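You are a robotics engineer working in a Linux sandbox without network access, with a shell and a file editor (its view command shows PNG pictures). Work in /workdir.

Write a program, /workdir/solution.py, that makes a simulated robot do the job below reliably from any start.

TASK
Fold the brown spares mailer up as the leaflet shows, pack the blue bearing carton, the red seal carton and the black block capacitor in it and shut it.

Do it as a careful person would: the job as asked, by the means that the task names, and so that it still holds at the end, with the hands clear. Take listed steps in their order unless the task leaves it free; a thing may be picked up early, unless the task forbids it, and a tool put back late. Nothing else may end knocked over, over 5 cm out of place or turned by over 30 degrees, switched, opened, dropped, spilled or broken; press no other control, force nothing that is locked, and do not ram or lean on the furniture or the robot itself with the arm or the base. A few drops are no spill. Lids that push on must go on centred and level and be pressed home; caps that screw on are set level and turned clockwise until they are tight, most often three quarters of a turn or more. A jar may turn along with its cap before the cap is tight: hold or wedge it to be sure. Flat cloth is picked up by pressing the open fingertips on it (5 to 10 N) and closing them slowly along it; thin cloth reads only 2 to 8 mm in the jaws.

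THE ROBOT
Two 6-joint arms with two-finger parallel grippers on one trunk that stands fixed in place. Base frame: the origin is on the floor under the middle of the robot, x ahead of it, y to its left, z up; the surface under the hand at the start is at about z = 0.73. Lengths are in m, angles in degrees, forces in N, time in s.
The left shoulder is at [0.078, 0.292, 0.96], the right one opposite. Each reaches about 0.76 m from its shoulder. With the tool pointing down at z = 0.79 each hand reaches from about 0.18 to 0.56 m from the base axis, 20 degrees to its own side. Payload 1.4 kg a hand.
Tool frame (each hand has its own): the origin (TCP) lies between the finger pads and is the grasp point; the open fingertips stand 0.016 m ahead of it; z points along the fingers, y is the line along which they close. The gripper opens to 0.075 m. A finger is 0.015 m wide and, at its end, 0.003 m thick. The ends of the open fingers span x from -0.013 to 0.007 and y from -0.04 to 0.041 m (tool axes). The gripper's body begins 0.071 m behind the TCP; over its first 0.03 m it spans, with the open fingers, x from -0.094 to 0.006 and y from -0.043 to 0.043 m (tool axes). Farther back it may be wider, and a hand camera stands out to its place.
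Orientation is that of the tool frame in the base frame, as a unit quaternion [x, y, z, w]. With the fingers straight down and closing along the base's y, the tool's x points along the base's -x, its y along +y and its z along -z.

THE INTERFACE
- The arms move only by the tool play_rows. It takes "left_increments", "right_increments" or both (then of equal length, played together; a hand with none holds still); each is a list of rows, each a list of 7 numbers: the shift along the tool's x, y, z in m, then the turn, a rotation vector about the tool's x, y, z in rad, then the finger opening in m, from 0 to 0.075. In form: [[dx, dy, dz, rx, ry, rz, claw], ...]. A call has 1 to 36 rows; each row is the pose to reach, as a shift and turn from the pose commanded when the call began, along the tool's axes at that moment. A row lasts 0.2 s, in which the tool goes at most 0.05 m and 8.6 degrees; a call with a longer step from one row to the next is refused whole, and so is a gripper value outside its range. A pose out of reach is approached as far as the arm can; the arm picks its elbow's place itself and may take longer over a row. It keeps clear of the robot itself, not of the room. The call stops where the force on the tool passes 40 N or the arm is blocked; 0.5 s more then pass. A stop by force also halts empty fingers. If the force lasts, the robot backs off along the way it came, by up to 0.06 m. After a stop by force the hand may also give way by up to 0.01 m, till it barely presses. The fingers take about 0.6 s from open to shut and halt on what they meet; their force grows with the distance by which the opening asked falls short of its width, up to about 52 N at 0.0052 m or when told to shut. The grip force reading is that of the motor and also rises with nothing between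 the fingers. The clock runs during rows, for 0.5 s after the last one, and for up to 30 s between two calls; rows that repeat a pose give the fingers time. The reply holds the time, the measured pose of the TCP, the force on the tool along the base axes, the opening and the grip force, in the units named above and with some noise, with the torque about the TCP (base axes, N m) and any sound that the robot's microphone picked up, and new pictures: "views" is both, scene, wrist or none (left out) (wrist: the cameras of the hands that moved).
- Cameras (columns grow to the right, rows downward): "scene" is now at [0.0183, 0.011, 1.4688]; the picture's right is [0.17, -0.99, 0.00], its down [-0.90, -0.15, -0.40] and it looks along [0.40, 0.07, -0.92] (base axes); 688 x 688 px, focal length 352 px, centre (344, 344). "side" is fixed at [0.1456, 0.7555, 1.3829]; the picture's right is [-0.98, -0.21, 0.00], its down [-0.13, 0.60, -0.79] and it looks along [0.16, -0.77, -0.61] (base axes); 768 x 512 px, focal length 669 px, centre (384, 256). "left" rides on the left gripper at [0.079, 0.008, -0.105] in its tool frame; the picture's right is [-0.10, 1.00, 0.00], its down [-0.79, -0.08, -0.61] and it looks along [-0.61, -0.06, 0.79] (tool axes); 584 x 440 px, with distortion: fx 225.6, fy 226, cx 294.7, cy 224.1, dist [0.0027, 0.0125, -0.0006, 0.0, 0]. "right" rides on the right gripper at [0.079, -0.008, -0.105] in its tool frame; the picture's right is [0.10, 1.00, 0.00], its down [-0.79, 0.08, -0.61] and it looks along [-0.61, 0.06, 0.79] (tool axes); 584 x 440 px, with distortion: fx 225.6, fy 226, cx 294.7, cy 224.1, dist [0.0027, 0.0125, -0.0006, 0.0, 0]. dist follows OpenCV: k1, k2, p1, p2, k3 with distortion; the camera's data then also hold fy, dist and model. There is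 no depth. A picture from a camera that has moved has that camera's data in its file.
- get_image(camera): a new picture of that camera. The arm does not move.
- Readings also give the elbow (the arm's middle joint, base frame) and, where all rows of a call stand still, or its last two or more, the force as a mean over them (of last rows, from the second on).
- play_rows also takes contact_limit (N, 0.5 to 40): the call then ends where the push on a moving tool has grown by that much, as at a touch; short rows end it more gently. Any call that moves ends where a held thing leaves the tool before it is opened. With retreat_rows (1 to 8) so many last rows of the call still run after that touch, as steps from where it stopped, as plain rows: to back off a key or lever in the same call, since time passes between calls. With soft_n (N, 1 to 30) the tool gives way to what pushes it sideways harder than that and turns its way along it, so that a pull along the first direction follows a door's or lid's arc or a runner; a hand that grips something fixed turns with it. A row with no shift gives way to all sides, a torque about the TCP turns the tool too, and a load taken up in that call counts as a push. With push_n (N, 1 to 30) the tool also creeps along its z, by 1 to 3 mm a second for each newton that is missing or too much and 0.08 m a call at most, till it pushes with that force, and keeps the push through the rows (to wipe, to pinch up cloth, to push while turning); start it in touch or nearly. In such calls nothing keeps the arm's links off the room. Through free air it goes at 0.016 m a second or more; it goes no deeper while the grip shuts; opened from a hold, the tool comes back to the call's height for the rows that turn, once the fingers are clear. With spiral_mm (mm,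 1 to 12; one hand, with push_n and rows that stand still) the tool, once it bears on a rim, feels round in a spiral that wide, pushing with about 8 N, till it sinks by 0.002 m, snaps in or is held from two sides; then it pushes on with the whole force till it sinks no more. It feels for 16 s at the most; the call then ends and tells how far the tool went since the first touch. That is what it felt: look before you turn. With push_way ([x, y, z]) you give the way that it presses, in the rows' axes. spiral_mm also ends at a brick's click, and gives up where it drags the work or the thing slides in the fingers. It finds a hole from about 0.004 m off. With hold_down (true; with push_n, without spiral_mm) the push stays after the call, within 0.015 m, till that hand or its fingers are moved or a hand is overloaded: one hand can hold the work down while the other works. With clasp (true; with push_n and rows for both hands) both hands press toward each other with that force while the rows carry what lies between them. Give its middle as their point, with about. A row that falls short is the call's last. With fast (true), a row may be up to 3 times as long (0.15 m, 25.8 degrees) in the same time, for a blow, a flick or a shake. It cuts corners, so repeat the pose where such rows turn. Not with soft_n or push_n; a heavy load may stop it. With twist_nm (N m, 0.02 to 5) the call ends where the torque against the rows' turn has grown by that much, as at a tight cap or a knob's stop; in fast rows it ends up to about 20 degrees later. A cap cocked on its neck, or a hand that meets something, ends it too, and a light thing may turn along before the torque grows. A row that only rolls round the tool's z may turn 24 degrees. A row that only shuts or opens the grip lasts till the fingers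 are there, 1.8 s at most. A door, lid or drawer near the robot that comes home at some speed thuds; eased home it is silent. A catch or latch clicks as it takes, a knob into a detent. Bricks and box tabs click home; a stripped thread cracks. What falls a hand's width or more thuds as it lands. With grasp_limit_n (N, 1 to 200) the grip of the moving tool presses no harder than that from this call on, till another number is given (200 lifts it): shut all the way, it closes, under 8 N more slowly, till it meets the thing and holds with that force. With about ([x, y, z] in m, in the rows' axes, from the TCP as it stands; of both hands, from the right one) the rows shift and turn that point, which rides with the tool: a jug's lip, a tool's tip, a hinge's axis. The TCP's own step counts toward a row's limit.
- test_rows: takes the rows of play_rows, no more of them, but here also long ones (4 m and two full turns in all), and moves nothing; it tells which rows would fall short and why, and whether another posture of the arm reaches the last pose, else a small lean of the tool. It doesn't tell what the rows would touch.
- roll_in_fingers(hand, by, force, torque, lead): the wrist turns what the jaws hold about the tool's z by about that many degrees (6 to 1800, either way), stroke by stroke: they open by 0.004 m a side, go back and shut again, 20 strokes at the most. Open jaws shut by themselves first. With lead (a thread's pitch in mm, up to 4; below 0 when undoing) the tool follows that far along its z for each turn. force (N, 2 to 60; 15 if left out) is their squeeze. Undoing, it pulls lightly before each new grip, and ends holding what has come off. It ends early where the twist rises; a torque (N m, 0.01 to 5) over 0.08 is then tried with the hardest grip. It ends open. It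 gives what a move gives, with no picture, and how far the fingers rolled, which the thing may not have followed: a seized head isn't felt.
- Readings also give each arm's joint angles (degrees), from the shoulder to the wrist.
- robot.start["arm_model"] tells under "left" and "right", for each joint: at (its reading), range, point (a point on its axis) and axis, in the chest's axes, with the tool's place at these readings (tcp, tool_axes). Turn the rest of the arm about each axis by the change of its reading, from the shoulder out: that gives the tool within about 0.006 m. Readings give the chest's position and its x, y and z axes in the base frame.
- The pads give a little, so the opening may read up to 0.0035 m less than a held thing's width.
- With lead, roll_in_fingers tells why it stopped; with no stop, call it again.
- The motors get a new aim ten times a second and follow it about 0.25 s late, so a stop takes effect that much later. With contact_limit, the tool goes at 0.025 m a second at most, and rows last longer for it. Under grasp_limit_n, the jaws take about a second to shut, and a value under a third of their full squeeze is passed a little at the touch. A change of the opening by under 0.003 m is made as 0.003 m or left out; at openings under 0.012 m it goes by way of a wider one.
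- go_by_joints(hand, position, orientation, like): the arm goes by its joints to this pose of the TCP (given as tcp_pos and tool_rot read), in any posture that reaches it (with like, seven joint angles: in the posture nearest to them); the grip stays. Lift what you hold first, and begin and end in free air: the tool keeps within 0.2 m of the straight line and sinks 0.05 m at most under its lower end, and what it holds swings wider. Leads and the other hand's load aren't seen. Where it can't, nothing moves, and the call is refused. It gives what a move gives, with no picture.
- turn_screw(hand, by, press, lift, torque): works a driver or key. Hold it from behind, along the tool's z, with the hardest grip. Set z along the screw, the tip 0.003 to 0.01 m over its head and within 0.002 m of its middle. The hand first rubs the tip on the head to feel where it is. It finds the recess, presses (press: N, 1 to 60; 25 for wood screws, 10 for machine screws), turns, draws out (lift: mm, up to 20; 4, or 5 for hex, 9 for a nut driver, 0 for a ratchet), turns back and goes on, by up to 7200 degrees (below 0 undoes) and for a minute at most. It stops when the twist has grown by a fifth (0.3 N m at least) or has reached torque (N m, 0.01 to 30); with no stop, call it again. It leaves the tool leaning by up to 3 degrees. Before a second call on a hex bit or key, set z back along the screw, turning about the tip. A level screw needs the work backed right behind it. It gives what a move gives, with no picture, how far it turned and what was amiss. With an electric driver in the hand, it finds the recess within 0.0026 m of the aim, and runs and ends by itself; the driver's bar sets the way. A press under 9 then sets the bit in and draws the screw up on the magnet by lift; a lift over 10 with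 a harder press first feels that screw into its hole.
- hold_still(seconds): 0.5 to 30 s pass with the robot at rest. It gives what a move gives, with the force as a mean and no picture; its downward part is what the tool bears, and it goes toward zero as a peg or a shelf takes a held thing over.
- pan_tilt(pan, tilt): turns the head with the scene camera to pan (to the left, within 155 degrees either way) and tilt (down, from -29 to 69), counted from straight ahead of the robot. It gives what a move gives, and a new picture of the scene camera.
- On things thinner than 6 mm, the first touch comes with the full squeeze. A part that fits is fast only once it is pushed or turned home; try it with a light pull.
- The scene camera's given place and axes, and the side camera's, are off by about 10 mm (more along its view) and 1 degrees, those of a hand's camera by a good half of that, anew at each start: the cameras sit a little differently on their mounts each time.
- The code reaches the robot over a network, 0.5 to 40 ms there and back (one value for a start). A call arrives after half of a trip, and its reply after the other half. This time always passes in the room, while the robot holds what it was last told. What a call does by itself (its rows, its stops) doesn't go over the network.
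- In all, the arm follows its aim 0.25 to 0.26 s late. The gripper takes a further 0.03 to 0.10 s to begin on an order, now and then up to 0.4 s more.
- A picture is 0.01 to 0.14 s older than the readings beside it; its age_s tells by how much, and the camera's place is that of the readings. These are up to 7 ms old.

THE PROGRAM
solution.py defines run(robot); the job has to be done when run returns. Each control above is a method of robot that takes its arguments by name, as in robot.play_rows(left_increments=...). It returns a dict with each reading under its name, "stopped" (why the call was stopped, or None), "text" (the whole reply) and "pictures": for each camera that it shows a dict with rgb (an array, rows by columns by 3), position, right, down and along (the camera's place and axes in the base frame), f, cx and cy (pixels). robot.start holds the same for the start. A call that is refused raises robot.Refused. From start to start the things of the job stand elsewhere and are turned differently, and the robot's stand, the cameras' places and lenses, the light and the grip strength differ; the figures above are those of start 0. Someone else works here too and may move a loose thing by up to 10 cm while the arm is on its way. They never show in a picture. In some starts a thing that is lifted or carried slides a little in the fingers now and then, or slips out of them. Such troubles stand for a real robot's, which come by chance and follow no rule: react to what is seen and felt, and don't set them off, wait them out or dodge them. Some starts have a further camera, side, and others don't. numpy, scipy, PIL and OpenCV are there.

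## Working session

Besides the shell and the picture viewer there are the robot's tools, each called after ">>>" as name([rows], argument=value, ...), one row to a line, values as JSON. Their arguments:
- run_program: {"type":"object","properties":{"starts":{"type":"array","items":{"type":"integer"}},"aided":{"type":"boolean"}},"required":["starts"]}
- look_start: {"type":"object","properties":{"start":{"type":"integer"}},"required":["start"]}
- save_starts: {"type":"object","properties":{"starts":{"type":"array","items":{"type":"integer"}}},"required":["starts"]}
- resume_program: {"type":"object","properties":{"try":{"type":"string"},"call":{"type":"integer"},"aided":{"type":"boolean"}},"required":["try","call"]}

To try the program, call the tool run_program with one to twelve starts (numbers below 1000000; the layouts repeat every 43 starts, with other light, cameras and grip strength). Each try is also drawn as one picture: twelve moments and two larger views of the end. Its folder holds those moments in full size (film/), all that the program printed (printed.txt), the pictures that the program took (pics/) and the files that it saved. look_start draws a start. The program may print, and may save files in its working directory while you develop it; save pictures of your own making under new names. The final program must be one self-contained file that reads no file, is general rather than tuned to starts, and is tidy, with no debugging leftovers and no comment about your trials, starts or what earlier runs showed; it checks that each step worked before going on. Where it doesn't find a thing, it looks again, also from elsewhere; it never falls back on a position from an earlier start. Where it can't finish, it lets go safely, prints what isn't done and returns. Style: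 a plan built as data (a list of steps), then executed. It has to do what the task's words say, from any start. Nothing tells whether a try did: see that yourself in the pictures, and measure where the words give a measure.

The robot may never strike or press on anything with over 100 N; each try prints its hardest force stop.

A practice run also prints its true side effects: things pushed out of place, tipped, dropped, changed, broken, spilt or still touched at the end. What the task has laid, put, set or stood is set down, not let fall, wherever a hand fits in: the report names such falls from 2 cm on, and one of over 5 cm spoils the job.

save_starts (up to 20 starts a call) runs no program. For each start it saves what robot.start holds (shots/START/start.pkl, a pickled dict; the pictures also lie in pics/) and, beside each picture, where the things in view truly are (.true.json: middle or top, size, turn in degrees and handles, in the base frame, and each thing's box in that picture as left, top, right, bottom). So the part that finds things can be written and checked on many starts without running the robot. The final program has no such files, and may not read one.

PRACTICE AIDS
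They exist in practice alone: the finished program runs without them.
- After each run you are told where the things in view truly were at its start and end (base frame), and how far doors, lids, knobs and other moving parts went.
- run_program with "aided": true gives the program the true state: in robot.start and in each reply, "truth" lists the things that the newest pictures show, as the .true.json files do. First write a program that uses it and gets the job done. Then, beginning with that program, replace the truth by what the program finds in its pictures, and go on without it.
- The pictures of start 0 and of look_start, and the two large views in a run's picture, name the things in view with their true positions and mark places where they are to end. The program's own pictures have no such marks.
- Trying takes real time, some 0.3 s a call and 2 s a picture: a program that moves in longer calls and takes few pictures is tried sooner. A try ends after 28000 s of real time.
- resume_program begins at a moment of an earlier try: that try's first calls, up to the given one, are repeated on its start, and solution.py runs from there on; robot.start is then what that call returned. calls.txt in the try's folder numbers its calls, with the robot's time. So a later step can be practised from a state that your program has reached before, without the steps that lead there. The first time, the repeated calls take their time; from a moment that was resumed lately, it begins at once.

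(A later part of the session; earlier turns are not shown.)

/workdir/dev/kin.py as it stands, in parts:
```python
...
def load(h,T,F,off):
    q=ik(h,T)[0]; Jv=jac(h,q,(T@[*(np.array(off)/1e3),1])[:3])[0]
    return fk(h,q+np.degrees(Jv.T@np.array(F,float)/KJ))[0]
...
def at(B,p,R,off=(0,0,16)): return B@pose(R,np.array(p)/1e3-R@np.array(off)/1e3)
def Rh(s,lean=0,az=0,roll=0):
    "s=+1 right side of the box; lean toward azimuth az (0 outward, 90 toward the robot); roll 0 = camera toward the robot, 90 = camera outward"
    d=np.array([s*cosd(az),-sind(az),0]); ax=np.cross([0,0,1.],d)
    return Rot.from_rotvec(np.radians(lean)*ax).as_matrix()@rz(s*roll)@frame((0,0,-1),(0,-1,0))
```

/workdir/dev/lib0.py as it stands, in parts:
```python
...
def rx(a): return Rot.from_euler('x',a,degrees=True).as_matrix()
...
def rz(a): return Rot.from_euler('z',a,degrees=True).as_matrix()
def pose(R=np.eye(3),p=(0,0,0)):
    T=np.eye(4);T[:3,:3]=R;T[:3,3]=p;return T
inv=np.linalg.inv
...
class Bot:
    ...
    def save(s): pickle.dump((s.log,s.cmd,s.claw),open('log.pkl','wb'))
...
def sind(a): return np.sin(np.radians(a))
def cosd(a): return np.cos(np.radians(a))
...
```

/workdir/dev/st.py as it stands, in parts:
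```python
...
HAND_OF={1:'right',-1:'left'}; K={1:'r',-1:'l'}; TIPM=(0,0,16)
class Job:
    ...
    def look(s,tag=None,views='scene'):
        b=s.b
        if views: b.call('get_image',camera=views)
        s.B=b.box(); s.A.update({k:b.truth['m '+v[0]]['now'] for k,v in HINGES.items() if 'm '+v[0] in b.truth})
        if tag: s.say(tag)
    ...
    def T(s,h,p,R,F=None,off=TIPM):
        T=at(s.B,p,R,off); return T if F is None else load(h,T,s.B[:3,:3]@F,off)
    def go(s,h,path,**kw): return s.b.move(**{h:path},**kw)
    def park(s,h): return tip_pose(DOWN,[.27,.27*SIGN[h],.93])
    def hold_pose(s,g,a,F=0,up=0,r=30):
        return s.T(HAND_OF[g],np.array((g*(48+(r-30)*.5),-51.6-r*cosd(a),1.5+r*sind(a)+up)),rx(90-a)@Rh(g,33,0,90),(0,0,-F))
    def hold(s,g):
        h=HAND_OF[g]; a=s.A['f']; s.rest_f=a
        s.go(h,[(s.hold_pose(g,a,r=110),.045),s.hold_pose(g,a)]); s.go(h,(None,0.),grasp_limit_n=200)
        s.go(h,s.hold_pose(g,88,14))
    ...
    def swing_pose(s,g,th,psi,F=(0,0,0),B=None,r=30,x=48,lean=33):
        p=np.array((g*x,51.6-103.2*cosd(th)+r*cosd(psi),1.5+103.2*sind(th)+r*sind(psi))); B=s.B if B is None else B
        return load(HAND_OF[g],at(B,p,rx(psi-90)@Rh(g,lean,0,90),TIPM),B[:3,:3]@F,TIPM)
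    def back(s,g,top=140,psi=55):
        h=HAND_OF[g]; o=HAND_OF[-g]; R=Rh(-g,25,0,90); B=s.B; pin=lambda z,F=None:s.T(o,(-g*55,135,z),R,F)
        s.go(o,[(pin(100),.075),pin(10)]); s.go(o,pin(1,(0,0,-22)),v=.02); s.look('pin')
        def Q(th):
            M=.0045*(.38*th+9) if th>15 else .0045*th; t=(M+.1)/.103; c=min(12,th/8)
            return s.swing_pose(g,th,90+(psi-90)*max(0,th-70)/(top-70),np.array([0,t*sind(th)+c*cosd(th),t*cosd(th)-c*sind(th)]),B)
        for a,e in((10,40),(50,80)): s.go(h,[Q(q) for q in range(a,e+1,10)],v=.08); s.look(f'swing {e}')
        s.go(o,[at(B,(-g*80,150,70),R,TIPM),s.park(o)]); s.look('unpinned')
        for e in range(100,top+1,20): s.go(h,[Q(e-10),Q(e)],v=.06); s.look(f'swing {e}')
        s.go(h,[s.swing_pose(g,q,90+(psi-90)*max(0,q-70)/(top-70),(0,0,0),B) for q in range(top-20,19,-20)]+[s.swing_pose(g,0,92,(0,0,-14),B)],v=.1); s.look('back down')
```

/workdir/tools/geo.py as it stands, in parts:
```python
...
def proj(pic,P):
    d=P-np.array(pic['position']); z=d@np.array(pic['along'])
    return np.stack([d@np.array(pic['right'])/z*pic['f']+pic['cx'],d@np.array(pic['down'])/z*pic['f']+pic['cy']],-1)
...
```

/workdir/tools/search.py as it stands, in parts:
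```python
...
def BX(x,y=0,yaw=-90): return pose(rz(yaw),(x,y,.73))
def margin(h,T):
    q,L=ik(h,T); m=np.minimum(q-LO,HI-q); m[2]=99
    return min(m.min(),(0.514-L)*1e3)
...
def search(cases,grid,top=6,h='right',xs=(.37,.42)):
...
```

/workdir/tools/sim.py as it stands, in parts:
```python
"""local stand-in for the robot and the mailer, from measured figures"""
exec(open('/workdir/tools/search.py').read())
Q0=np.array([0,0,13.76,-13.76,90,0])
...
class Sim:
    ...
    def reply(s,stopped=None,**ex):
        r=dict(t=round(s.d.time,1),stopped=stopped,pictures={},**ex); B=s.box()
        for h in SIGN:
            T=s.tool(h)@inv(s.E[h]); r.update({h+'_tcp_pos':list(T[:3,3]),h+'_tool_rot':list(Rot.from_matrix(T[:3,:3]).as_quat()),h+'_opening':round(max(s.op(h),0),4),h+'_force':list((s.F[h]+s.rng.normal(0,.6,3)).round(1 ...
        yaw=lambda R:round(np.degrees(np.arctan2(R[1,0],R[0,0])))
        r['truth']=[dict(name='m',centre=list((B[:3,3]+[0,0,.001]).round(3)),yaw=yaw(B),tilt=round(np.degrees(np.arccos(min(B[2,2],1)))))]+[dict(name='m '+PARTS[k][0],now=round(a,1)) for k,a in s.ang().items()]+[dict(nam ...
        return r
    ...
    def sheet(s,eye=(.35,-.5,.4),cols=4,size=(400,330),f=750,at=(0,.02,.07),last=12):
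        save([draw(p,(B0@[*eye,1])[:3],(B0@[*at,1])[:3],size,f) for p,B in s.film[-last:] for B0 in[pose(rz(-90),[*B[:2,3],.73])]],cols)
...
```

```bash
cd /workdir; cat tools/tr.py; cat > /tmp/t4.py <<'E'
exec(open('/workdir/tools/search.py').read()); exec(open('/workdir/tools/tr.py').read())
import pickle
ims=[]
for s in range(43):
    st=pickle.load(open(f'/workdir/shots/{s}/start.pkl','rb')); pic=st['pictures']['scene']
    xs=np.arange(.85,0.0,-.004); ys=np.arange(.6,-.6,-.004); X,Y=np.meshgrid(xs,ys,indexing='ij'); P=np.stack([X,Y,X*0+.73],-1)
    uv=proj(pic,P).astype('f4'); im=cv2.remap(pic['rgb'],uv[...,0],uv[...,1],cv2.INTER_LINEAR)
    for x in (.2,.3,.4,.5): r=int((.85-x)/.004); im[r,125:176:2]=(255,0,0) if x!=.3 else (255,255,0)
    cv2.putText(im,str(s),(3,16),0,.6,(255,0,255),2); ims.append(im)
save(ims[:24],6); save(ims[24:],6,'/tmp/v/b.png')
E
python /tmp/t4.py
```

```text
import json,glob,sys
def truth(s):
    T={}
    for f in glob.glob(f'/workdir/shots/{s}/pics/*.true.json'):
        for t in json.load(open(f))['things']:
            T.setdefault(t['name'],t)
    return T
if __name__=='__main__':
    for s in range(43):
        T=truth(s)
        m=T['brown spares mailer']
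        print(s,m['centre'],m['size'],m['yaw'],T.get('brown spares mailer inside',{}).get('size'),'|',' | '.join(f"{n[:5]} {T[n]['centre']} {T[n]['size']} {T[n]['yaw']}" for n in T if 'mailer' not in n))
    for n,t in truth(0).items(): print(t)
    names=set()
    for s in range(43): names|=set(truth(s))
    print(names)
0 [0.31, 0.027, 0.731] [0.186, 0.103, 0.003] -28.0 [0.142, 0.076] | blue  [0.213, 0.225, 0.738] [0.044, 0.044, 0.017] -56.0 | red s [0.424, 0.333, 0.74] [0.038, 0.038, 0.02] 143.0 | black [0.219, -0.125, 0.739] [0.048, 0.032, 0.019] -113.0
1 [0.464, -0.034, 0.731] [0.186, 0.103, 0.003] -136.0 [0.142, 0.076] | blue  [0.558, 0.194, 0.738] [0.044, 0.044, 0.017] -126.0 | red s [0.648, 0.232, 0.74] [0.038, 0.038, 0.02] -124.0 | black [0.427, -0.297, 0.739] [0.048, 0.032, 0.019] -13.0 | large [0.42, 0.44, 0.736] [0.104, 0.044, 0.013] -8.0 | small [0.43, 0.54, 0.736] [0.068, 0.026, 0.013] 8.0
2 [0.403, 0.047, 0.731] [0.186, 0.103, 0.003] 176.0 [0.142, 0.076] | blue  [0.493, 0.26, 0.738] [0.044, 0.044, 0.017] -147.0 | red s [0.365, 0.289, 0.74] [0.038, 0.038, 0.02] -107.0 | black [0.39, -0.307, 0.739] [0.048, 0.032, 0.019] 144.0
3 [0.405, -0.095, 0.731] [0.186, 0.103, 0.003] -55.0 [0.142, 0.076] | blue  [0.616, 0.19, 0.738] [0.044, 0.044, 0.017] 74.0 | red s [0.418, 0.234, 0.74] [0.038, 0.038, 0.02] 129.0 | black [0.382, -0.359, 0.739] [0.048, 0.032, 0.019] -150.0
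4 [0.472, 0.034, 0.731] [0.186, 0.103, 0.003] 43.0 [0.142, 0.076] | blue  [0.61, 0.291, 0.738] [0.044, 0.044, 0.017] 53.0 | red s [0.694, 0.228, 0.74] [0.038, 0.038, 0.02] 86.0 | black [0.423, -0.204, 0.739] [0.048, 0.032, 0.019] 61.0
5 [0.219, 0.015, 0.731] [0.186, 0.103, 0.003] -90.0 [0.142, 0.076] | blue  [0.466, 0.137, 0.738] [0.044, 0.044, 0.017] -54.0 | red s [0.365, 0.256, 0.74] [0.038, 0.038, 0.02] 113.0 | black [0.304, -0.255, 0.739] [0.048, 0.032, 0.019] 109.0
6 [0.312, -0.058, 0.731] [0.186, 0.103, 0.003] -74.0 [0.142, 0.076] | blue  [0.412, 0.263, 0.738] [0.044, 0.044, 0.017] -47.0 | red s [0.45, 0.169, 0.74] [0.038, 0.038, 0.02] 80.0 | black [0.291, -0.366, 0.739] [0.048, 0.032, 0.019] -10.0
7 [0.416, -0.195, 0.731] [0.186, 0.103, 0.003] -22.0 [0.142, 0.076] | blue  [0.317, 0.167, 0.738] [0.044, 0.044, 0.017] 87.0 | red s [0.533, 0.127, 0.74] [0.038, 0.038, 0.02] 5.0 | black [0.619, -0.389, 0.739] [0.048, 0.032, 0.019] 124.0
8 [0.437, 0.112, 0.731] [0.186, 0.103, 0.003] -111.0 [0.142, 0.076] | blue  [0.62, 0.433, 0.738] [0.044, 0.044, 0.017] -3.0 | red s [0.711, 0.324, 0.74] [0.038, 0.038, 0.02] -41.0 | black [0.485, -0.167, 0.739] [0.048, 0.032, 0.019] 155.0
9 [0.336, 0.01, 0.731] [0.186, 0.103, 0.003] -105.0 [0.142, 0.076] | blue  [0.563, 0.294, 0.738] [0.044, 0.044, 0.017] -39.0 | red s [0.323, 0.327, 0.74] [0.038, 0.038, 0.02] -53.0 | black [0.539, -0.209, 0.739] [0.048, 0.032, 0.019] -169.0 | large [0.32, 0.54, 0.736] [0.104, 0.044, 0.013] -8.0 | small [0.33, 0.64, 0.736] [0.068, 0.026, 0.013] 8.0
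10 [0.328, 0.025, 0.731] [0.186, 0.103, 0.003] -60.0 [0.142, 0.076] | blue  [0.374, 0.317, 0.738] [0.044, 0.044, 0.017] -32.0 | red s [0.292, 0.291, 0.74] [0.038, 0.038, 0.02] 143.0 | black [0.493, -0.227, 0.739] [0.048, 0.032, 0.019] 5.0
11 [0.405, 0.043, 0.731] [0.186, 0.103, 0.003] -130.0 [0.142, 0.076] | blue  [0.307, 0.355, 0.738] [0.044, 0.044, 0.017] 57.0 | red s [0.491, 0.312, 0.74] [0.038, 0.038, 0.02] -55.0 | black [0.549, -0.267, 0.739] [0.048, 0.032, 0.019] 175.0
12 [0.318, -0.105, 0.731] [0.186, 0.103, 0.003] -105.0 [0.142, 0.076] | blue  [0.243, 0.119, 0.738] [0.044, 0.044, 0.017] 60.0 | red s [0.56, 0.214, 0.74] [0.038, 0.038, 0.02] -97.0 | black [0.472, -0.365, 0.739] [0.048, 0.032, 0.019] 151.0
13 [0.37, 0.033, 0.731] [0.186, 0.103, 0.003] -99.0 [0.142, 0.076] | blue  [0.542, 0.305, 0.738] [0.044, 0.044, 0.017] -162.0 | red s [0.301, 0.429, 0.74] [0.038, 0.038, 0.02] 136.0 | black [0.464, -0.184, 0.739] [0.048, 0.032, 0.019] 17.0
14 [0.374, 0.055, 0.731] [0.186, 0.103, 0.003] -68.0 [0.142, 0.076] | blue  [0.268, 0.365, 0.738] [0.044, 0.044, 0.017] -29.0 | red s [0.443, 0.317, 0.74] [0.038, 0.038, 0.02] -168.0 | black [0.356, -0.275, 0.739] [0.048, 0.032, 0.019] -87.0
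15 [0.435, -0.141, 0.731] [0.186, 0.103, 0.003] -131.0 [0.142, 0.076] | blue  [0.668, 0.012, 0.738] [0.044, 0.044, 0.017] 7.0 | red s [0.475, 0.2, 0.74] [0.038, 0.038, 0.02] -75.0 | black [0.521, -0.442, 0.739] [0.048, 0.032, 0.019] 116.0
16 [0.317, -0.139, 0.731] [0.186, 0.103, 0.003] -74.0 [0.142, 0.076] | blue  [0.428, 0.222, 0.738] [0.044, 0.044, 0.017] 84.0 | red s [0.425, 0.124, 0.74] [0.038, 0.038, 0.02] 28.0 | black [0.57, -0.366, 0.739] [0.048, 0.032, 0.019] -55.0
17 [0.414, -0.034, 0.731] [0.186, 0.103, 0.003] -107.0 [0.142, 0.076] | blue  [0.564, 0.141, 0.738] [0.044, 0.044, 0.017] 61.0 | red s [0.486, 0.284, 0.74] [0.038, 0.038, 0.02] 44.0 | black [0.46, -0.33, 0.739] [0.048, 0.032, 0.019] 111.0 | large [0.42, 0.44, 0.736] [0.104, 0.044, 0.013] -8.0 | small [0.43, 0.54, 0.736] [0.068, 0.026, 0.013] 8.0
18 [0.427, 0.117, 0.731] [0.186, 0.103, 0.003] -97.0 [0.142, 0.076] | blue  [0.721, 0.392, 0.738] [0.044, 0.044, 0.017] -114.0 | red s [0.4, 0.484, 0.74] [0.038, 0.038, 0.02] 81.0 | black [0.441, -0.261, 0.739] [0.048, 0.032, 0.019] -56.0
19 [0.453, 0.036, 0.731] [0.186, 0.103, 0.003] -65.0 [0.142, 0.076] | blue  [0.46, 0.246, 0.738] [0.044, 0.044, 0.017] -89.0 | red s [0.496, 0.316, 0.74] [0.038, 0.038, 0.02] -172.0 | black [0.449, -0.331, 0.739] [0.048, 0.032, 0.019] 60.0 | large [0.42, 0.49, 0.736] [0.104, 0.044, 0.013] -8.0 | small [0.43, 0.59, 0.736] [0.068, 0.026, 0.013] 8.0
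20 [0.278, 0.091, 0.731] [0.186, 0.103, 0.003] -99.0 [0.142, 0.076] | blue  [0.234, 0.34, 0.738] [0.044, 0.044, 0.017] 145.0 | red s [0.424, 0.275, 0.74] [0.038, 0.038, 0.02] 75.0 | black [0.4, -0.139, 0.739] [0.048, 0.032, 0.019] 51.0
21 [0.249, -0.035, 0.731] [0.186, 0.103, 0.003] -95.0 [0.142, 0.076] | blue  [0.517, 0.211, 0.738] [0.044, 0.044, 0.017] 1.0 | red s [0.387, 0.171, 0.74] [0.038, 0.038, 0.02] 29.0 | black [0.236, -0.428, 0.739] [0.048, 0.032, 0.019] 103.0
22 [0.32, 0.029, 0.731] [0.186, 0.103, 0.003] -118.0 [0.142, 0.076] | blue  [0.294, 0.39, 0.738] [0.044, 0.044, 0.017] 175.0 | red s [0.549, 0.314, 0.74] [0.038, 0.038, 0.02] 79.0 | black [0.476, -0.25, 0.739] [0.048, 0.032, 0.019] -111.0
23 [0.347, -0.127, 0.731] [0.186, 0.103, 0.003] -111.0 [0.142, 0.076] | blue  [0.569, 0.077, 0.738] [0.044, 0.044, 0.017] 22.0 | red s [0.49, 0.145, 0.74] [0.038, 0.038, 0.02] 141.0 | black [0.364, -0.419, 0.739] [0.048, 0.032, 0.019] -123.0
24 [0.416, -0.067, 0.731] [0.186, 0.103, 0.003] -22.0 [0.142, 0.076] | blue  [0.587, 0.373, 0.738] [0.044, 0.044, 0.017] -113.0 | red s [0.583, 0.209, 0.74] [0.038, 0.038, 0.02] 33.0 | black [0.307, -0.237, 0.739] [0.048, 0.032, 0.019] -66.0
25 [0.428, -0.097, 0.731] [0.186, 0.103, 0.003] -114.0 [0.142, 0.076] | blue  [0.459, 0.213, 0.738] [0.044, 0.044, 0.017] 10.0 | red s [0.29, 0.055, 0.74] [0.038, 0.038, 0.02] 105.0 | black [0.601, -0.376, 0.739] [0.048, 0.032, 0.019] -124.0
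26 [0.455, -0.121, 0.731] [0.186, 0.103, 0.003] -39.0 [0.142, 0.076] | blue  [0.542, 0.338, 0.738] [0.044, 0.044, 0.017] -98.0 | red s [0.622, 0.225, 0.74] [0.038, 0.038, 0.02] -148.0 | black [0.378, -0.363, 0.739] [0.048, 0.032, 0.019] -118.0
27 [0.466, 0.011, 0.731] [0.186, 0.103, 0.003] -135.0 [0.142, 0.076] | blue  [0.289, 0.19, 0.738] [0.044, 0.044, 0.017] 66.0 | red s [0.437, 0.299, 0.74] [0.038, 0.038, 0.02] -156.0 | black [0.399, -0.21, 0.739] [0.048, 0.032, 0.019] 119.0
28 [0.41, 0.118, 0.731] [0.186, 0.103, 0.003] -97.0 [0.142, 0.076] | blue  [0.576, 0.326, 0.738] [0.044, 0.044, 0.017] -89.0 | red s [0.343, 0.375, 0.74] [0.038, 0.038, 0.02] -26.0 | black [0.433, -0.174, 0.739] [0.048, 0.032, 0.019] 50.0
29 [0.42, -0.002, 0.731] [0.186, 0.103, 0.003] -89.0 [0.142, 0.076] | blue  [0.528, 0.243, 0.738] [0.044, 0.044, 0.017] 72.0 | red s [0.53, 0.33, 0.74] [0.038, 0.038, 0.02] -118.0 | black [0.648, -0.285, 0.739] [0.048, 0.032, 0.019] 131.0 | large [0.42, 0.49, 0.736] [0.104, 0.044, 0.013] -8.0
30 [0.448, 0.095, 0.731] [0.186, 0.103, 0.003] -42.0 [0.142, 0.076] | blue  [0.588, 0.451, 0.738] [0.044, 0.044, 0.017] -142.0 | red s [0.319, 0.472, 0.74] [0.038, 0.038, 0.02] 104.0 | black [0.578, -0.158, 0.739] [0.048, 0.032, 0.019] 131.0
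31 [0.39, 0.012, 0.731] [0.186, 0.103, 0.003] 73.0 [0.142, 0.076] | blue  [0.295, 0.384, 0.738] [0.044, 0.044, 0.017] 135.0 | red s [0.305, 0.294, 0.74] [0.038, 0.038, 0.02] -173.0 | black [0.391, -0.312, 0.739] [0.048, 0.032, 0.019] 51.0
32 [0.42, -0.128, 0.731] [0.186, 0.103, 0.003] -105.0 [0.142, 0.076] | blue  [0.496, 0.119, 0.738] [0.044, 0.044, 0.017] -148.0 | red s [0.462, 0.213, 0.74] [0.038, 0.038, 0.02] 20.0 | black [0.563, -0.391, 0.739] [0.048, 0.032, 0.019] -97.0
33 [0.29, -0.101, 0.731] [0.186, 0.103, 0.003] -85.0 [0.142, 0.076] | blue  [0.423, 0.133, 0.738] [0.044, 0.044, 0.017] -51.0 | red s [0.294, 0.2, 0.74] [0.038, 0.038, 0.02] 115.0 | black [0.275, -0.404, 0.739] [0.048, 0.032, 0.019] 148.0
34 [0.299, -0.023, 0.731] [0.186, 0.103, 0.003] -113.0 [0.142, 0.076] | blue  [0.519, 0.165, 0.738] [0.044, 0.044, 0.017] -145.0 | red s [0.329, 0.259, 0.74] [0.038, 0.038, 0.02] 81.0 | black [0.273, -0.291, 0.739] [0.048, 0.032, 0.019] -48.0
35 [0.461, 0.079, 0.731] [0.186, 0.103, 0.003] -72.0 [0.142, 0.076] | blue  [0.688, 0.344, 0.738] [0.044, 0.044, 0.017] 25.0 | red s [0.497, 0.319, 0.74] [0.038, 0.038, 0.02] 109.0 | black [0.634, -0.219, 0.739] [0.048, 0.032, 0.019] -169.0 | large [0.42, 0.54, 0.736] [0.104, 0.044, 0.013] -8.0 | small [0.43, 0.64, 0.736] [0.068, 0.026, 0.013] 8.0 | steel [0.545, 0.555, 0.735] [0.028, 0.028, 0.01] -90.0
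36 [0.461, -0.106, 0.731] [0.186, 0.103, 0.003] -93.0 [0.142, 0.076] | blue  [0.65, 0.131, 0.738] [0.044, 0.044, 0.017] 47.0 | red s [0.477, 0.258, 0.74] [0.038, 0.038, 0.02] 161.0 | black [0.566, -0.325, 0.739] [0.048, 0.032, 0.019] -75.0
37 [0.553, -0.106, 0.731] [0.186, 0.103, 0.003] 117.0 [0.142, 0.076] | blue  [0.434, 0.212, 0.738] [0.044, 0.044, 0.017] -121.0 | red s [0.41, 0.309, 0.74] [0.038, 0.038, 0.02] 72.0 | black [0.353, -0.346, 0.739] [0.048, 0.032, 0.019] 45.0
38 [0.453, -0.14, 0.731] [0.186, 0.103, 0.003] -147.0 [0.142, 0.076] | blue  [0.521, 0.116, 0.738] [0.044, 0.044, 0.017] -116.0 | red s [0.369, 0.212, 0.74] [0.038, 0.038, 0.02] -140.0 | black [0.386, -0.38, 0.739] [0.048, 0.032, 0.019] -157.0
39 [0.472, -0.137, 0.731] [0.186, 0.103, 0.003] -92.0 [0.142, 0.076] | blue  [0.622, 0.194, 0.738] [0.044, 0.044, 0.017] 92.0 | red s [0.685, 0.038, 0.74] [0.038, 0.038, 0.02] 64.0 | black [0.337, -0.323, 0.739] [0.048, 0.032, 0.019] -13.0 | large [0.42, 0.39, 0.736] [0.104, 0.044, 0.013] -8.0 | small [0.43, 0.49, 0.736] [0.068, 0.026, 0.013] 8.0 | steel [0.545, 0.405, 0.735] [0.028, 0.028, 0.01] -90.0
40 [0.414, -0.054, 0.731] [0.186, 0.103, 0.003] -126.0 [0.142, 0.076] | blue  [0.482, 0.225, 0.738] [0.044, 0.044, 0.017] 73.0 | red s [0.465, 0.304, 0.74] [0.038, 0.038, 0.02] -37.0 | black [0.513, -0.388, 0.739] [0.048, 0.032, 0.019] -131.0 | large [0.42, 0.44, 0.736] [0.104, 0.044, 0.013] -8.0 | small [0.43, 0.54, 0.736] [0.068, 0.026, 0.013] 8.0
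41 [0.421, 0.096, 0.731] [0.186, 0.103, 0.003] -121.0 [0.142, 0.076] | blue  [0.578, 0.328, 0.738] [0.044, 0.044, 0.017] 56.0 | red s [0.392, 0.373, 0.74] [0.038, 0.038, 0.02] -19.0 | black [0.493, -0.184, 0.739] [0.048, 0.032, 0.019] 49.0
42 [0.444, -0.011, 0.731] [0.186, 0.103, 0.003] -133.0 [0.142, 0.076] | blue  [0.447, 0.301, 0.738] [0.044, 0.044, 0.017] -174.0 | red s [0.557, 0.287, 0.74] [0.038, 0.038, 0.02] -11.0 | black [0.503, -0.345, 0.739] [0.048, 0.032, 0.019] 94.0 | large [0.42, 0.49, 0.736] [0.104, 0.044, 0.013] -8.0 | small [0.43, 0.59, 0.736] [0.068, 0.026, 0.013] 8.0
{'name': 'brown spares mailer', 'centre': [0.31, 0.027, 0.731], 'size': [0.186, 0.103, 0.003], 'yaw': -28.0, 'tilt': 0, 'foot_top_z': [0.73, 0.733], 'box': [303, 260, 444, 351]}
{'name': 'blue bearing carton', 'centre': [0.213, 0.225, 0.738], 'size': [0.044, 0.044, 0.017], 'yaw': -56.0, 'tilt': 0, 'foot_top_z': [0.73, 0.747], 'box': [393, 391, 440, 437]}
{'name': 'brown spares mailer inside', 'top': [0.312, 0.031, 0.733], 'size': [0.142, 0.076], 'yaw': -28.0}
{'name': 'red seal carton', 'centre': [0.424, 0.333, 0.74], 'size': [0.038, 0.038, 0.02], 'yaw': 143.0, 'tilt': 0, 'foot_top_z': [0.73, 0.75], 'box': [193, 432, 241, 481]}
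{'name': 'black block capacitor', 'centre': [0.219, -0.125, 0.739], 'size': [0.048, 0.032, 0.019], 'yaw': -113.0, 'tilt': 0, 'foot_top_z': [0.73, 0.749], 'box': [432, 230, 464, 260]}
{'name': 'brown spares mailer front wall', 'centre': [0.271, -0.045, 0.731], 'moves': 'turns', 'axis': [-0.88, 0.48, 0.0], 'pivot': [0.286, -0.018, 0.731], 'now': 0.0, 'shut_open': [90.0, 0.0], 'box': [352, 243, 468, 310]}
{'name': 'brown spares mailer left front ear', 'centre': [0.173, 0.009, 0.731], 'handles': [[0.16, 0.021, 0.731]], 'moves': 'turns', 'axis': [0.48, 0.88, 0.0], 'pivot': [0.191, -0.003, 0.731], 'now': -0.0, 'shut_open': [90.0, 0.0], 'box': [444, 289, 473, 322]}
{'name': 'brown spares mailer right front ear', 'centre': [0.37, -0.098, 0.731], 'handles': [[0.387, -0.103, 0.731]], 'moves': 'turns', 'axis': [-0.48, -0.88, 0.0], 'pivot': [0.349, -0.089, 0.731], 'now': -0.0, 'shut_open': [90.0, 0.0], 'box': [333, 236, 376, 260]}
{'name': 'brown spares mailer left outer wall', 'centre': [0.2, 0.087, 0.731], 'moves': 'turns', 'axis': [0.48, 0.88, 0.0], 'pivot': [0.228, 0.072, 0.731], 'now': -0.0, 'shut_open': [90.0, 0.0], 'box': [399, 311, 468, 374]}
{'name': 'brown spares mailer back wall', 'centre': [0.35, 0.1, 0.731], 'moves': 'turns', 'axis': [0.88, -0.48, 0.0], 'pivot': [0.335, 0.073, 0.731], 'now': -0.0, 'shut_open': [90.0, 0.0], 'box': [273, 293, 398, 377]}
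{'name': 'brown spares mailer right outer wall', 'centre': [0.42, -0.032, 0.731], 'moves': 'turns', 'axis': [-0.48, -0.88, 0.0], 'pivot': [0.392, -0.017, 0.731], 'now': -0.0, 'shut_open': [90.0, 0.0], 'box': [274, 244, 350, 293]}
{'name': 'brown spares mailer left wall top', 'centre': [0.17, 0.104, 0.731], 'moves': 'turns', 'axis': [0.48, 0.88, 0.0], 'pivot': [0.173, 0.102, 0.731], 'now': -0.0, 'shut_open': [90.0, 0.0], 'box': [439, 346, 465, 374]}
{'name': 'brown spares mailer left back ear', 'centre': [0.25, 0.153, 0.731], 'handles': [[0.234, 0.157, 0.731]], 'moves': 'turns', 'axis': [0.48, 0.88, 0.0], 'pivot': [0.271, 0.144, 0.731], 'now': 0.0, 'shut_open': [90.0, 0.0], 'box': [369, 350, 422, 387]}
{'name': 'brown spares mailer right wall top', 'centre': [0.451, -0.049, 0.731], 'moves': 'turns', 'axis': [-0.48, -0.88, 0.0], 'pivot': [0.448, -0.047, 0.731], 'now': -0.0, 'shut_open': [90.0, 0.0], 'box': [273, 243, 319, 274]}
{'name': 'brown spares mailer right back ear', 'centre': [0.448, 0.045, 0.731], 'handles': [[0.461, 0.034, 0.731]], 'moves': 'turns', 'axis': [-0.48, -0.88, 0.0], 'pivot': [0.429, 0.058, 0.731], 'now': 0.0, 'shut_open': [90.0, 0.0], 'box': [261, 282, 303, 314]}
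{'name': 'brown spares mailer left inner wall', 'centre': [0.14, 0.12, 0.731], 'handles': [[0.119, 0.131, 0.731]], 'moves': 'turns', 'axis': [0.48, 0.88, 0.0], 'pivot': [0.167, 0.105, 0.731], 'now': -0.0, 'shut_open': [90.0, 0.0], 'box': [442, 353, 464, 384]}
{'brown spares mailer lid', 'brown spares mailer left wall top', 'blue bearing carton', 'brown spares mailer right lid wing', 'brown spares mailer right wall top', 'brown spares mailer left lid wing', 'brown spares mailer back wall', 'brown spares mailer', 'red seal carton', 'steel clamp collar', 'large former block', 'brown spares mailer right front ear', 'small former block', 'brown spares mailer left outer wall', 'brown spares mailer right outer wall', 'brown spares mailer tuck flap', 'brown spares mailer left back ear', 'brown spares mailer right back ear', 'black block capacitor', 'brown spares mailer front wall', 'brown spares mailer left inner wall', 'brown spares mailer right inner wall', 'brown spares mailer left front ear', 'brown spares mailer inside'}
```

View /tmp/v/a.png

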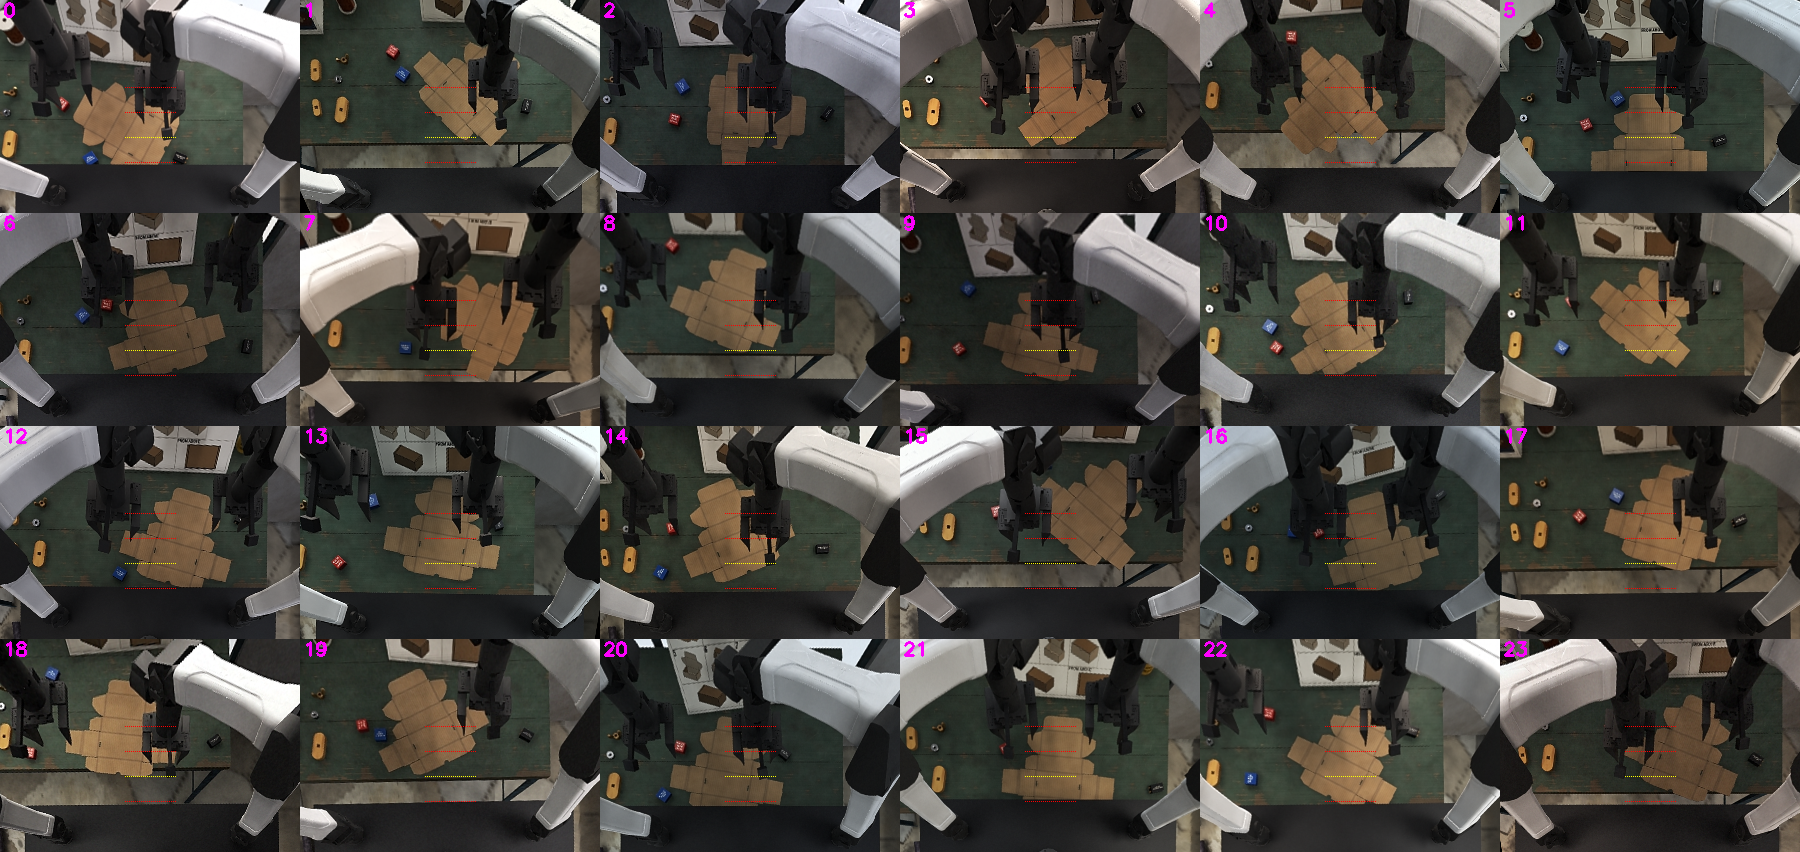

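View /tmp/v/b.png

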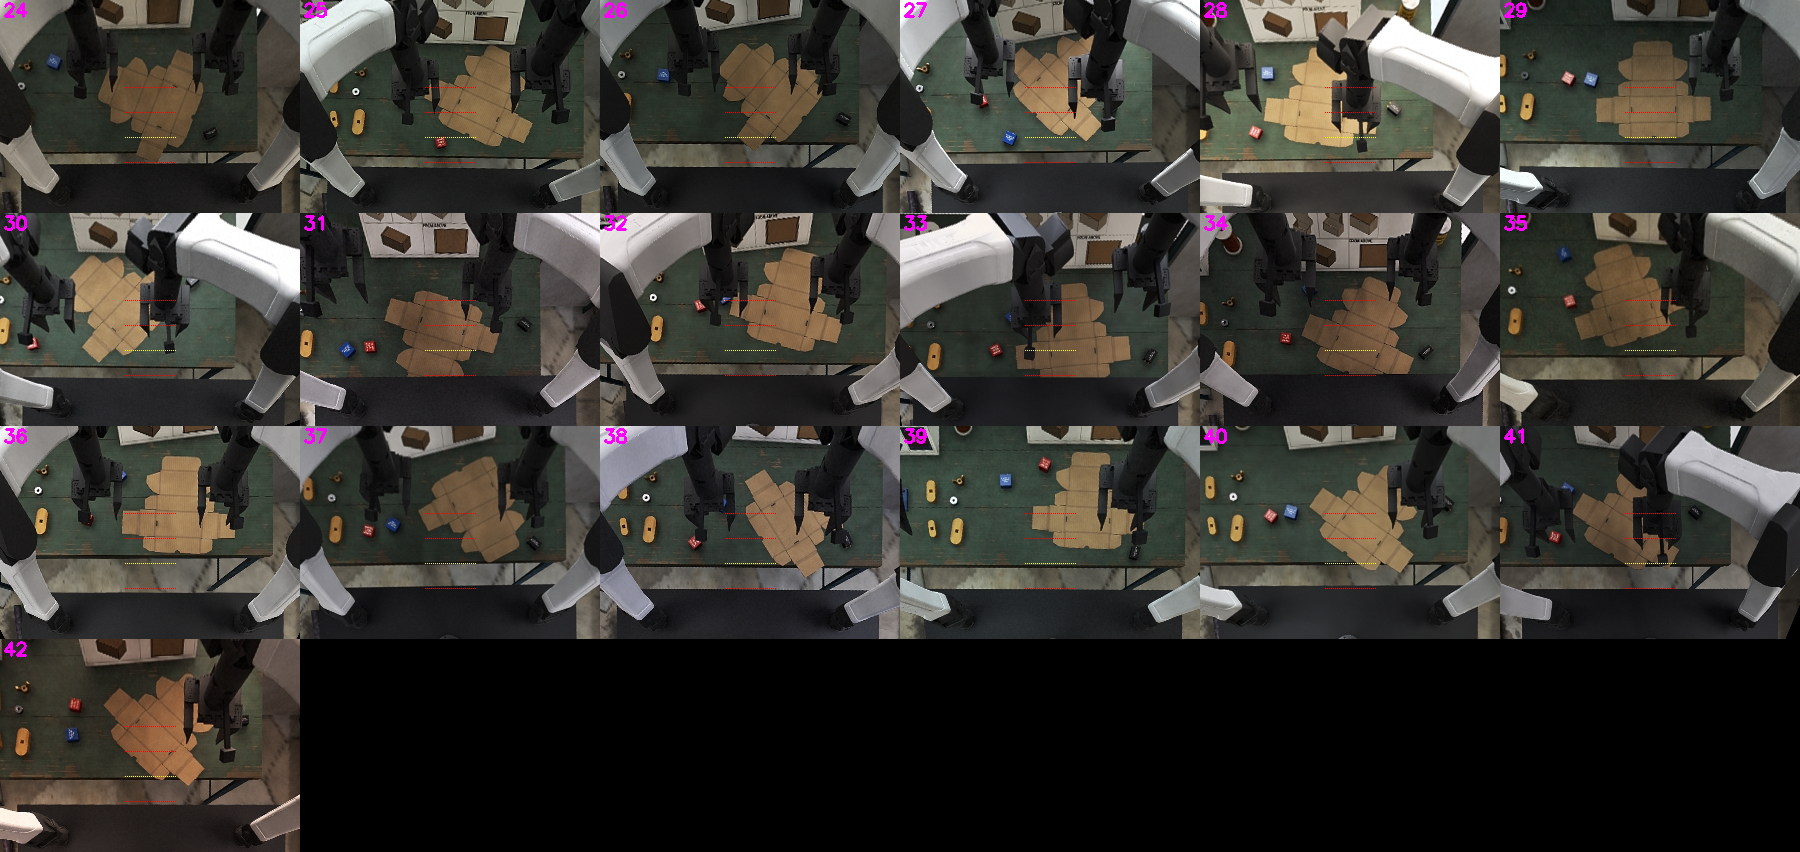

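```bash
cd /workdir; cat >> dev/st.py <<'E'
    def carry(s,g,x,y=0,yaw=-90):
        h=HAND_OF[g]; B=pose(rz(yaw),(x,y,.73)); T=inv(s.B)@s.hold_pose(g,88,0)
        s.go(h,[s.B@T,B@T]); s.look('carried')
E
cat > /tmp/t3.py <<'E'
exec(open('/workdir/tools/sim.py').read()); Bot.save=lambda s:None
exec(open('/workdir/dev/st.py').read())
S=Sim(BX(.4),dict(f=77)); J=Job(Bot(S))
for x0 in(.29,.31):
  for lean in (33,45):
    print(x0,lean,[[round(margin('left',J.swing_pose(-1,th,psi,B=BX(x0),lean=lean))) for psi in(90,80,70,60,50)] for th in(120,150)])
J.hold(-1); J.look('held'); J.carry(-1,.31); J.back(-1,140,75); S.sheet(eye=(0,.6,.3),at=(0.05,0,.07))
E
time python /tmp/t3.py
```

```text
0.29 33 [[53, 39, 24, 6, -22], [55, 39, 21, -6, -19]]
0.29 45 [[48, 44, 35, 19, 0], [47, 43, 33, 14, -15]]
0.31 33 [[51, 36, 19, -2, -23], [52, 35, 14, -11, -20]]
0.31 45 [[48, 43, 31, 13, -11], [47, 43, 28, 4, -15]]
5 held f=88 | 0.399 -0.0 0.731 -90 0 | l[-48 -53  31][ 1  0 11] r[ 250 -119  220][-1  0  1] L.fm0|f:53 L.fm1|f:48 L.fp0|f:45 L.fp1|f:70
7 carried f=88 | 0.311 -0.002 0.731 -90 0 | l[-49 -52  32][ 0 -1  1] r[248 -31 220][1 0 0] L.fm0|f:51 L.fm1|f:39 L.fp0|f:47 L.fp1|f:46
10 pin f=88 | 0.311 -0.001 0.731 -90 0 | l[-48 -53  32][1 2 1] r[ 58 134   5][ 2 -3 32] L.fm0|f:55 L.fm1|f:57 L.fp0|f:60 L.fp1|f:47 R.fm0|lid:18 R.fp0|b:14
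12 swing 40 f=51 b=39 | 0.322 -0.0 0.764 -90 39 | l[-48 -39  97][-1 -4  0] r[ 58 124   5][ 2  0 32] L.fm0|f:46 L.fm1|f:31 L.fp0|f:40 L.fp1|f:34 R.fm0|lid:19 R.fp0|b:28
14 swing 80 f=20 b=74 | 0.348 0.001 0.782 -90 74 | l[-48 -11 131][ 2 -4  4] r[59 98  5][ 1 -1 31] L.fm0|f:51 L.fm1|f:43 L.fp0|f:44 L.fp1|f:50 R.fm0|lid:16 R.fp0|b:30
16 unpinned f=46 b=39 wr=5 | 0.397 0.018 0.785 -89 44 | l[-36 -37 128][ 0  0 -1] r[ 285 -132  200][0 0 0] L.fm0|f:62 L.fm1|f:65 L.fp0|f:55 L.fp1|f:53 R.fm0|lid:13 R.fp0|b:13 R.fp0|base:3 R.fp0|efr:1
18 swing 100 f=54 b=40 ebr=4 wr=5 or=5 | 0.42 0.02 0.781 -90 42 | l[-36 -34 123][0 2 0] r[ 290 -150  200][ 0 -1  0] L.fm0|f:46 L.fm1|f:47 L.fp0|f:44 L.fp1|f:44
20 swing 120 f=63 b=39 ebr=5 wr=4 or=5 | 0.439 0.015 0.773 -91 40 | l[-40 -31 111][1 2 0] r[ 288 -164  200][-1  1  1] L.fm0|f:44 L.fm1|f:38 L.fp0|f:46 L.fp1|f:36
22 swing 140 f=77 b=34 | 0.457 0.009 0.763 -90 34 | l[-45 -31  92][1 1 0] r[ 279 -187  200][0 0 1] L.fm0|f:56 L.fm1|f:43 L.fp0|f:50 L.fp1|f:53
24 back down f=88 b=33 | 0.312 0.004 0.731 -90 0 | l[-47 -53  32][-7  1 27] r[274 -42 200][ 0 -1  0] L.fm0|f:58 L.fm1|f:44 L.fp0|f:55 L.fp1|f:48
real	0m6.363s
user	0m6.425s
sys	0m0.072s
```

```bash
cd /workdir; python - <<'E'
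s=open('dev/st.py').read()
i=s.index("    def back(");j=s.index("    def carry(")
s=s[:i]+'''    def back(s,g,top=140,psi=70):
        h=HAND_OF[g]; o=HAND_OF[-g]; R=rx(-10)@Rh(-g,25,0,90); B=s.B; pin=lambda z,F=None:s.T(o,(-g*55,103,z),R,F,(0,-39*g*-1,16))
        R=Rh(-g,25,0,90); pin=lambda z,F=None:s.T(o,(-g*55,143,z),R,F)
        s.go(o,[(pin(100),.075),pin(10)]); s.go(o,pin(1,(0,0,-22)),v=.02); s.look('pin')
        def Q(th,k=1):
            M=.0045*(.38*th+9) if th>15 else .0045*th; t=(M+.1)/.103; c=np.interp(th,(0,50,90,150),(0,5,16,12))
            return s.swing_pose(g,th,90+(psi-90)*max(0,th-90)/(top-90),k*np.array([0,t*sind(th)+c*cosd(th),t*cosd(th)-c*sind(th)]),B)
        s.go(h,[Q(q) for q in range(10,96,10)]+[Q(95)],v=.08); s.look('swing 95')
        s.go(o,[at(B,(-g*85,175,70),R,TIPM),s.park(o)]); s.look('unpinned')
        for e in (110,125,top): s.go(h,[Q(e-7),Q(e)],v=.06); s.look(f'swing {e}')
        s.go(h,[Q(q,0) for q in range(top-20,19,-20)]+[s.swing_pose(g,0,92,(0,0,0),B)],v=.1); s.look('back down')
'''+s[j:]
open('dev/st.py','w').write(s)
E
sed -i 's/J.back(-1,140,75)/J.back(-1,145,72)/; /^for x0/,+2d' /tmp/t3.py; time python /tmp/t3.py
```

```text
5 held f=88 | 0.399 -0.0 0.731 -90 0 | l[-48 -53  31][ 1  0 11] r[ 250 -119  220][-1  0  1] L.fm0|f:53 L.fm1|f:48 L.fp0|f:45 L.fp1|f:70
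7 carried f=88 | 0.311 -0.002 0.731 -90 0 | l[-49 -52  32][ 0 -1  1] r[248 -31 220][1 0 0] L.fm0|f:51 L.fm1|f:39 L.fp0|f:47 L.fp1|f:46
10 pin f=88 | 0.311 -0.001 0.731 -90 0 | l[-48 -53  32][0 0 1] r[ 58 142   5][ 2 -2 31] L.fm0|f:55 L.fm1|f:57 L.fp0|f:60 L.fp1|f:47 R.fm0|lid:16 R.fp0|b:15
12 swing 95 f=25 b=74 | 0.348 0.001 0.782 -90 74 | l[-48  -7 131][ 3 -6 10] r[ 59 107   5][ 2  0 32] L.fm0|f:52 L.fm1|f:49 L.fp0|f:42 L.fp1|f:43 R.fm0|lid:18 R.fp0|b:30
14 unpinned f=51 b=39 ebr=3 wr=4 or=3 | 0.408 0.024 0.78 -89 42 | l[-39 -37 121][ 0  0 -1] r[ 291 -143  200][ 0 -1  1] L.fm0|f:55 L.fm1|f:58 L.fp0|f:51 L.fp1|f:62 R.fm0|lid:15 R.fp0|b:11 R.fp0|or:4
16 swing 110 f=58 b=40 ebr=4 wr=4 or=5 | 0.423 0.021 0.776 -90 41 | l[-39 -33 116][0 0 0] r[ 291 -153  200][0 0 0] L.fm0|f:46 L.fm1|f:49 L.fp0|f:47 L.fp1|f:43
18 swing 125 f=66 b=39 ebr=4 wr=3 or=5 | 0.439 0.015 0.77 -90 39 | l[-43 -30 106][-1 -1  2] r[ 285 -169  200][ 0 -1  0] L.fm0|f:46 L.fm1|f:82 L.fp0|f:47 L.fp1|f:48
20 swing 145 f=82 b=34 | 0.461 0.006 0.76 -89 32 | l[-48 -29  86][-2  0  2] r[ 272 -196  200][-1  1  1] L.fm0|f:61 L.fm1|f:71 L.fp0|f:61 L.fp1|f:53
22 back down f=86 b=33 | 0.317 -0.005 0.731 -90 0 | l[-47 -53  34][0 0 1] r[265 -47 200][0 0 1] L.fm0|f:57 L.fm1|f:55 L.fp0|f:51 L.fp1|f:64
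real	0m10.529s
user	0m10.589s
sys	0m0.108s
```

```bash
cd /workdir; python - <<'E'
s=open('dev/st.py').read()
s=s.replace("def Q(th,k=1):","def Q(th,k=1,c=None):").replace("c=np.interp(th,(0,50,90,150),(0,5,16,12))","c=c or np.interp(th,(0,50,95,100,150),(0,3,3,14,10))")
s=s.replace("s.go(h,[Q(q) for q in range(10,96,10)]+[Q(95)],v=.08); s.look('swing 95')","s.go(h,[Q(q,c=2) for q in range(10,101,10)],v=.08); s.look('swing 100'); s.go(h,Q(100)); s.look('press')")
open('dev/st.py','w').write(s)
E
time python /tmp/t3.py
```

```text
5 held f=88 | 0.399 -0.0 0.731 -90 0 | l[-48 -53  31][ 1  0 11] r[ 250 -119  220][-1  0  1] L.fm0|f:53 L.fm1|f:48 L.fp0|f:45 L.fp1|f:70
7 carried f=88 | 0.311 -0.002 0.731 -90 0 | l[-49 -52  32][ 0 -1  1] r[248 -31 220][1 0 0] L.fm0|f:51 L.fm1|f:39 L.fp0|f:47 L.fp1|f:46
10 pin f=88 | 0.311 -0.001 0.731 -90 0 | l[-48 -53  32][0 0 1] r[ 58 142   5][ 2 -2 31] L.fm0|f:55 L.fm1|f:57 L.fp0|f:60 L.fp1|f:47 R.fm0|lid:16 R.fp0|b:15
12 swing 100 f=-5 b=99 | 0.37 -0.0 0.784 -90 99 | l[-47  11 134][-1 -4  2] r[58 85  5][ 2  0 31] L.fm0|f:52 L.fm1|f:60 L.fp0|f:44 L.fp1|f:62 R.fm0|lid:19 R.fp0|b:26
14 press b=96 | 0.368 -0.0 0.784 -90 96 | l[-47   9 133][ 0 -1 14] r[58 87  5][ 1 -1 31] L.fm0|f:54 L.fm1|f:91 L.fp0|f:51 L.fp1|f:48 R.fm0|lid:16 R.fp0|b:20
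16 unpinned f=6 b=91 | 0.366 0.001 0.784 -89 91 | l[-47   5 130][ 2 -3  8] r[ 269 -100  200][0 0 0] L.fm0|f:82 L.fm1|f:83 L.fp0|f:66 L.fp1|f:78 R.fm0|lid:12 R.fp0|b:15 R.fp0|efr:1 R.fp1|efr:1
18 swing 110 b=99 | 0.373 0.001 0.784 -89 99 | l[-47  15 128][ 0  0 13] r[ 269 -107  200][ 0 -1  0] L.fm0|f:37 L.fm1|f:33 L.fp0|f:31 L.fp1|f:36
20 swing 125 f=-14 b=118 | 0.388 0.001 0.779 -89 118 | l[-47  32 116][-2  4 13] r[ 269 -123  200][-1  1  1] L.fm0|f:38 L.fm1|f:32 L.fp0|f:31 L.fp1|f:36
22 swing 145 f=-24 b=136 | 0.397 0.0 0.77 -89 135 | l[-48  47  96][-1  6 14] r[ 268 -132  200][0 0 1] L.fm0|f:37 L.fm1|f:36 L.fp0|f:33 L.fp1|f:35
24 back down f=83 b=74 | 0.312 -0.004 0.735 -90 5 | l[-48 -52  33][0 0 1] r[266 -42 200][ 0 -1  0] L.fm0|f:50 L.fm1|f:102 L.fp0|f:102 L.fp1|f:47
real	0m7.369s
user	0m7.483s
sys	0m0.064s
```

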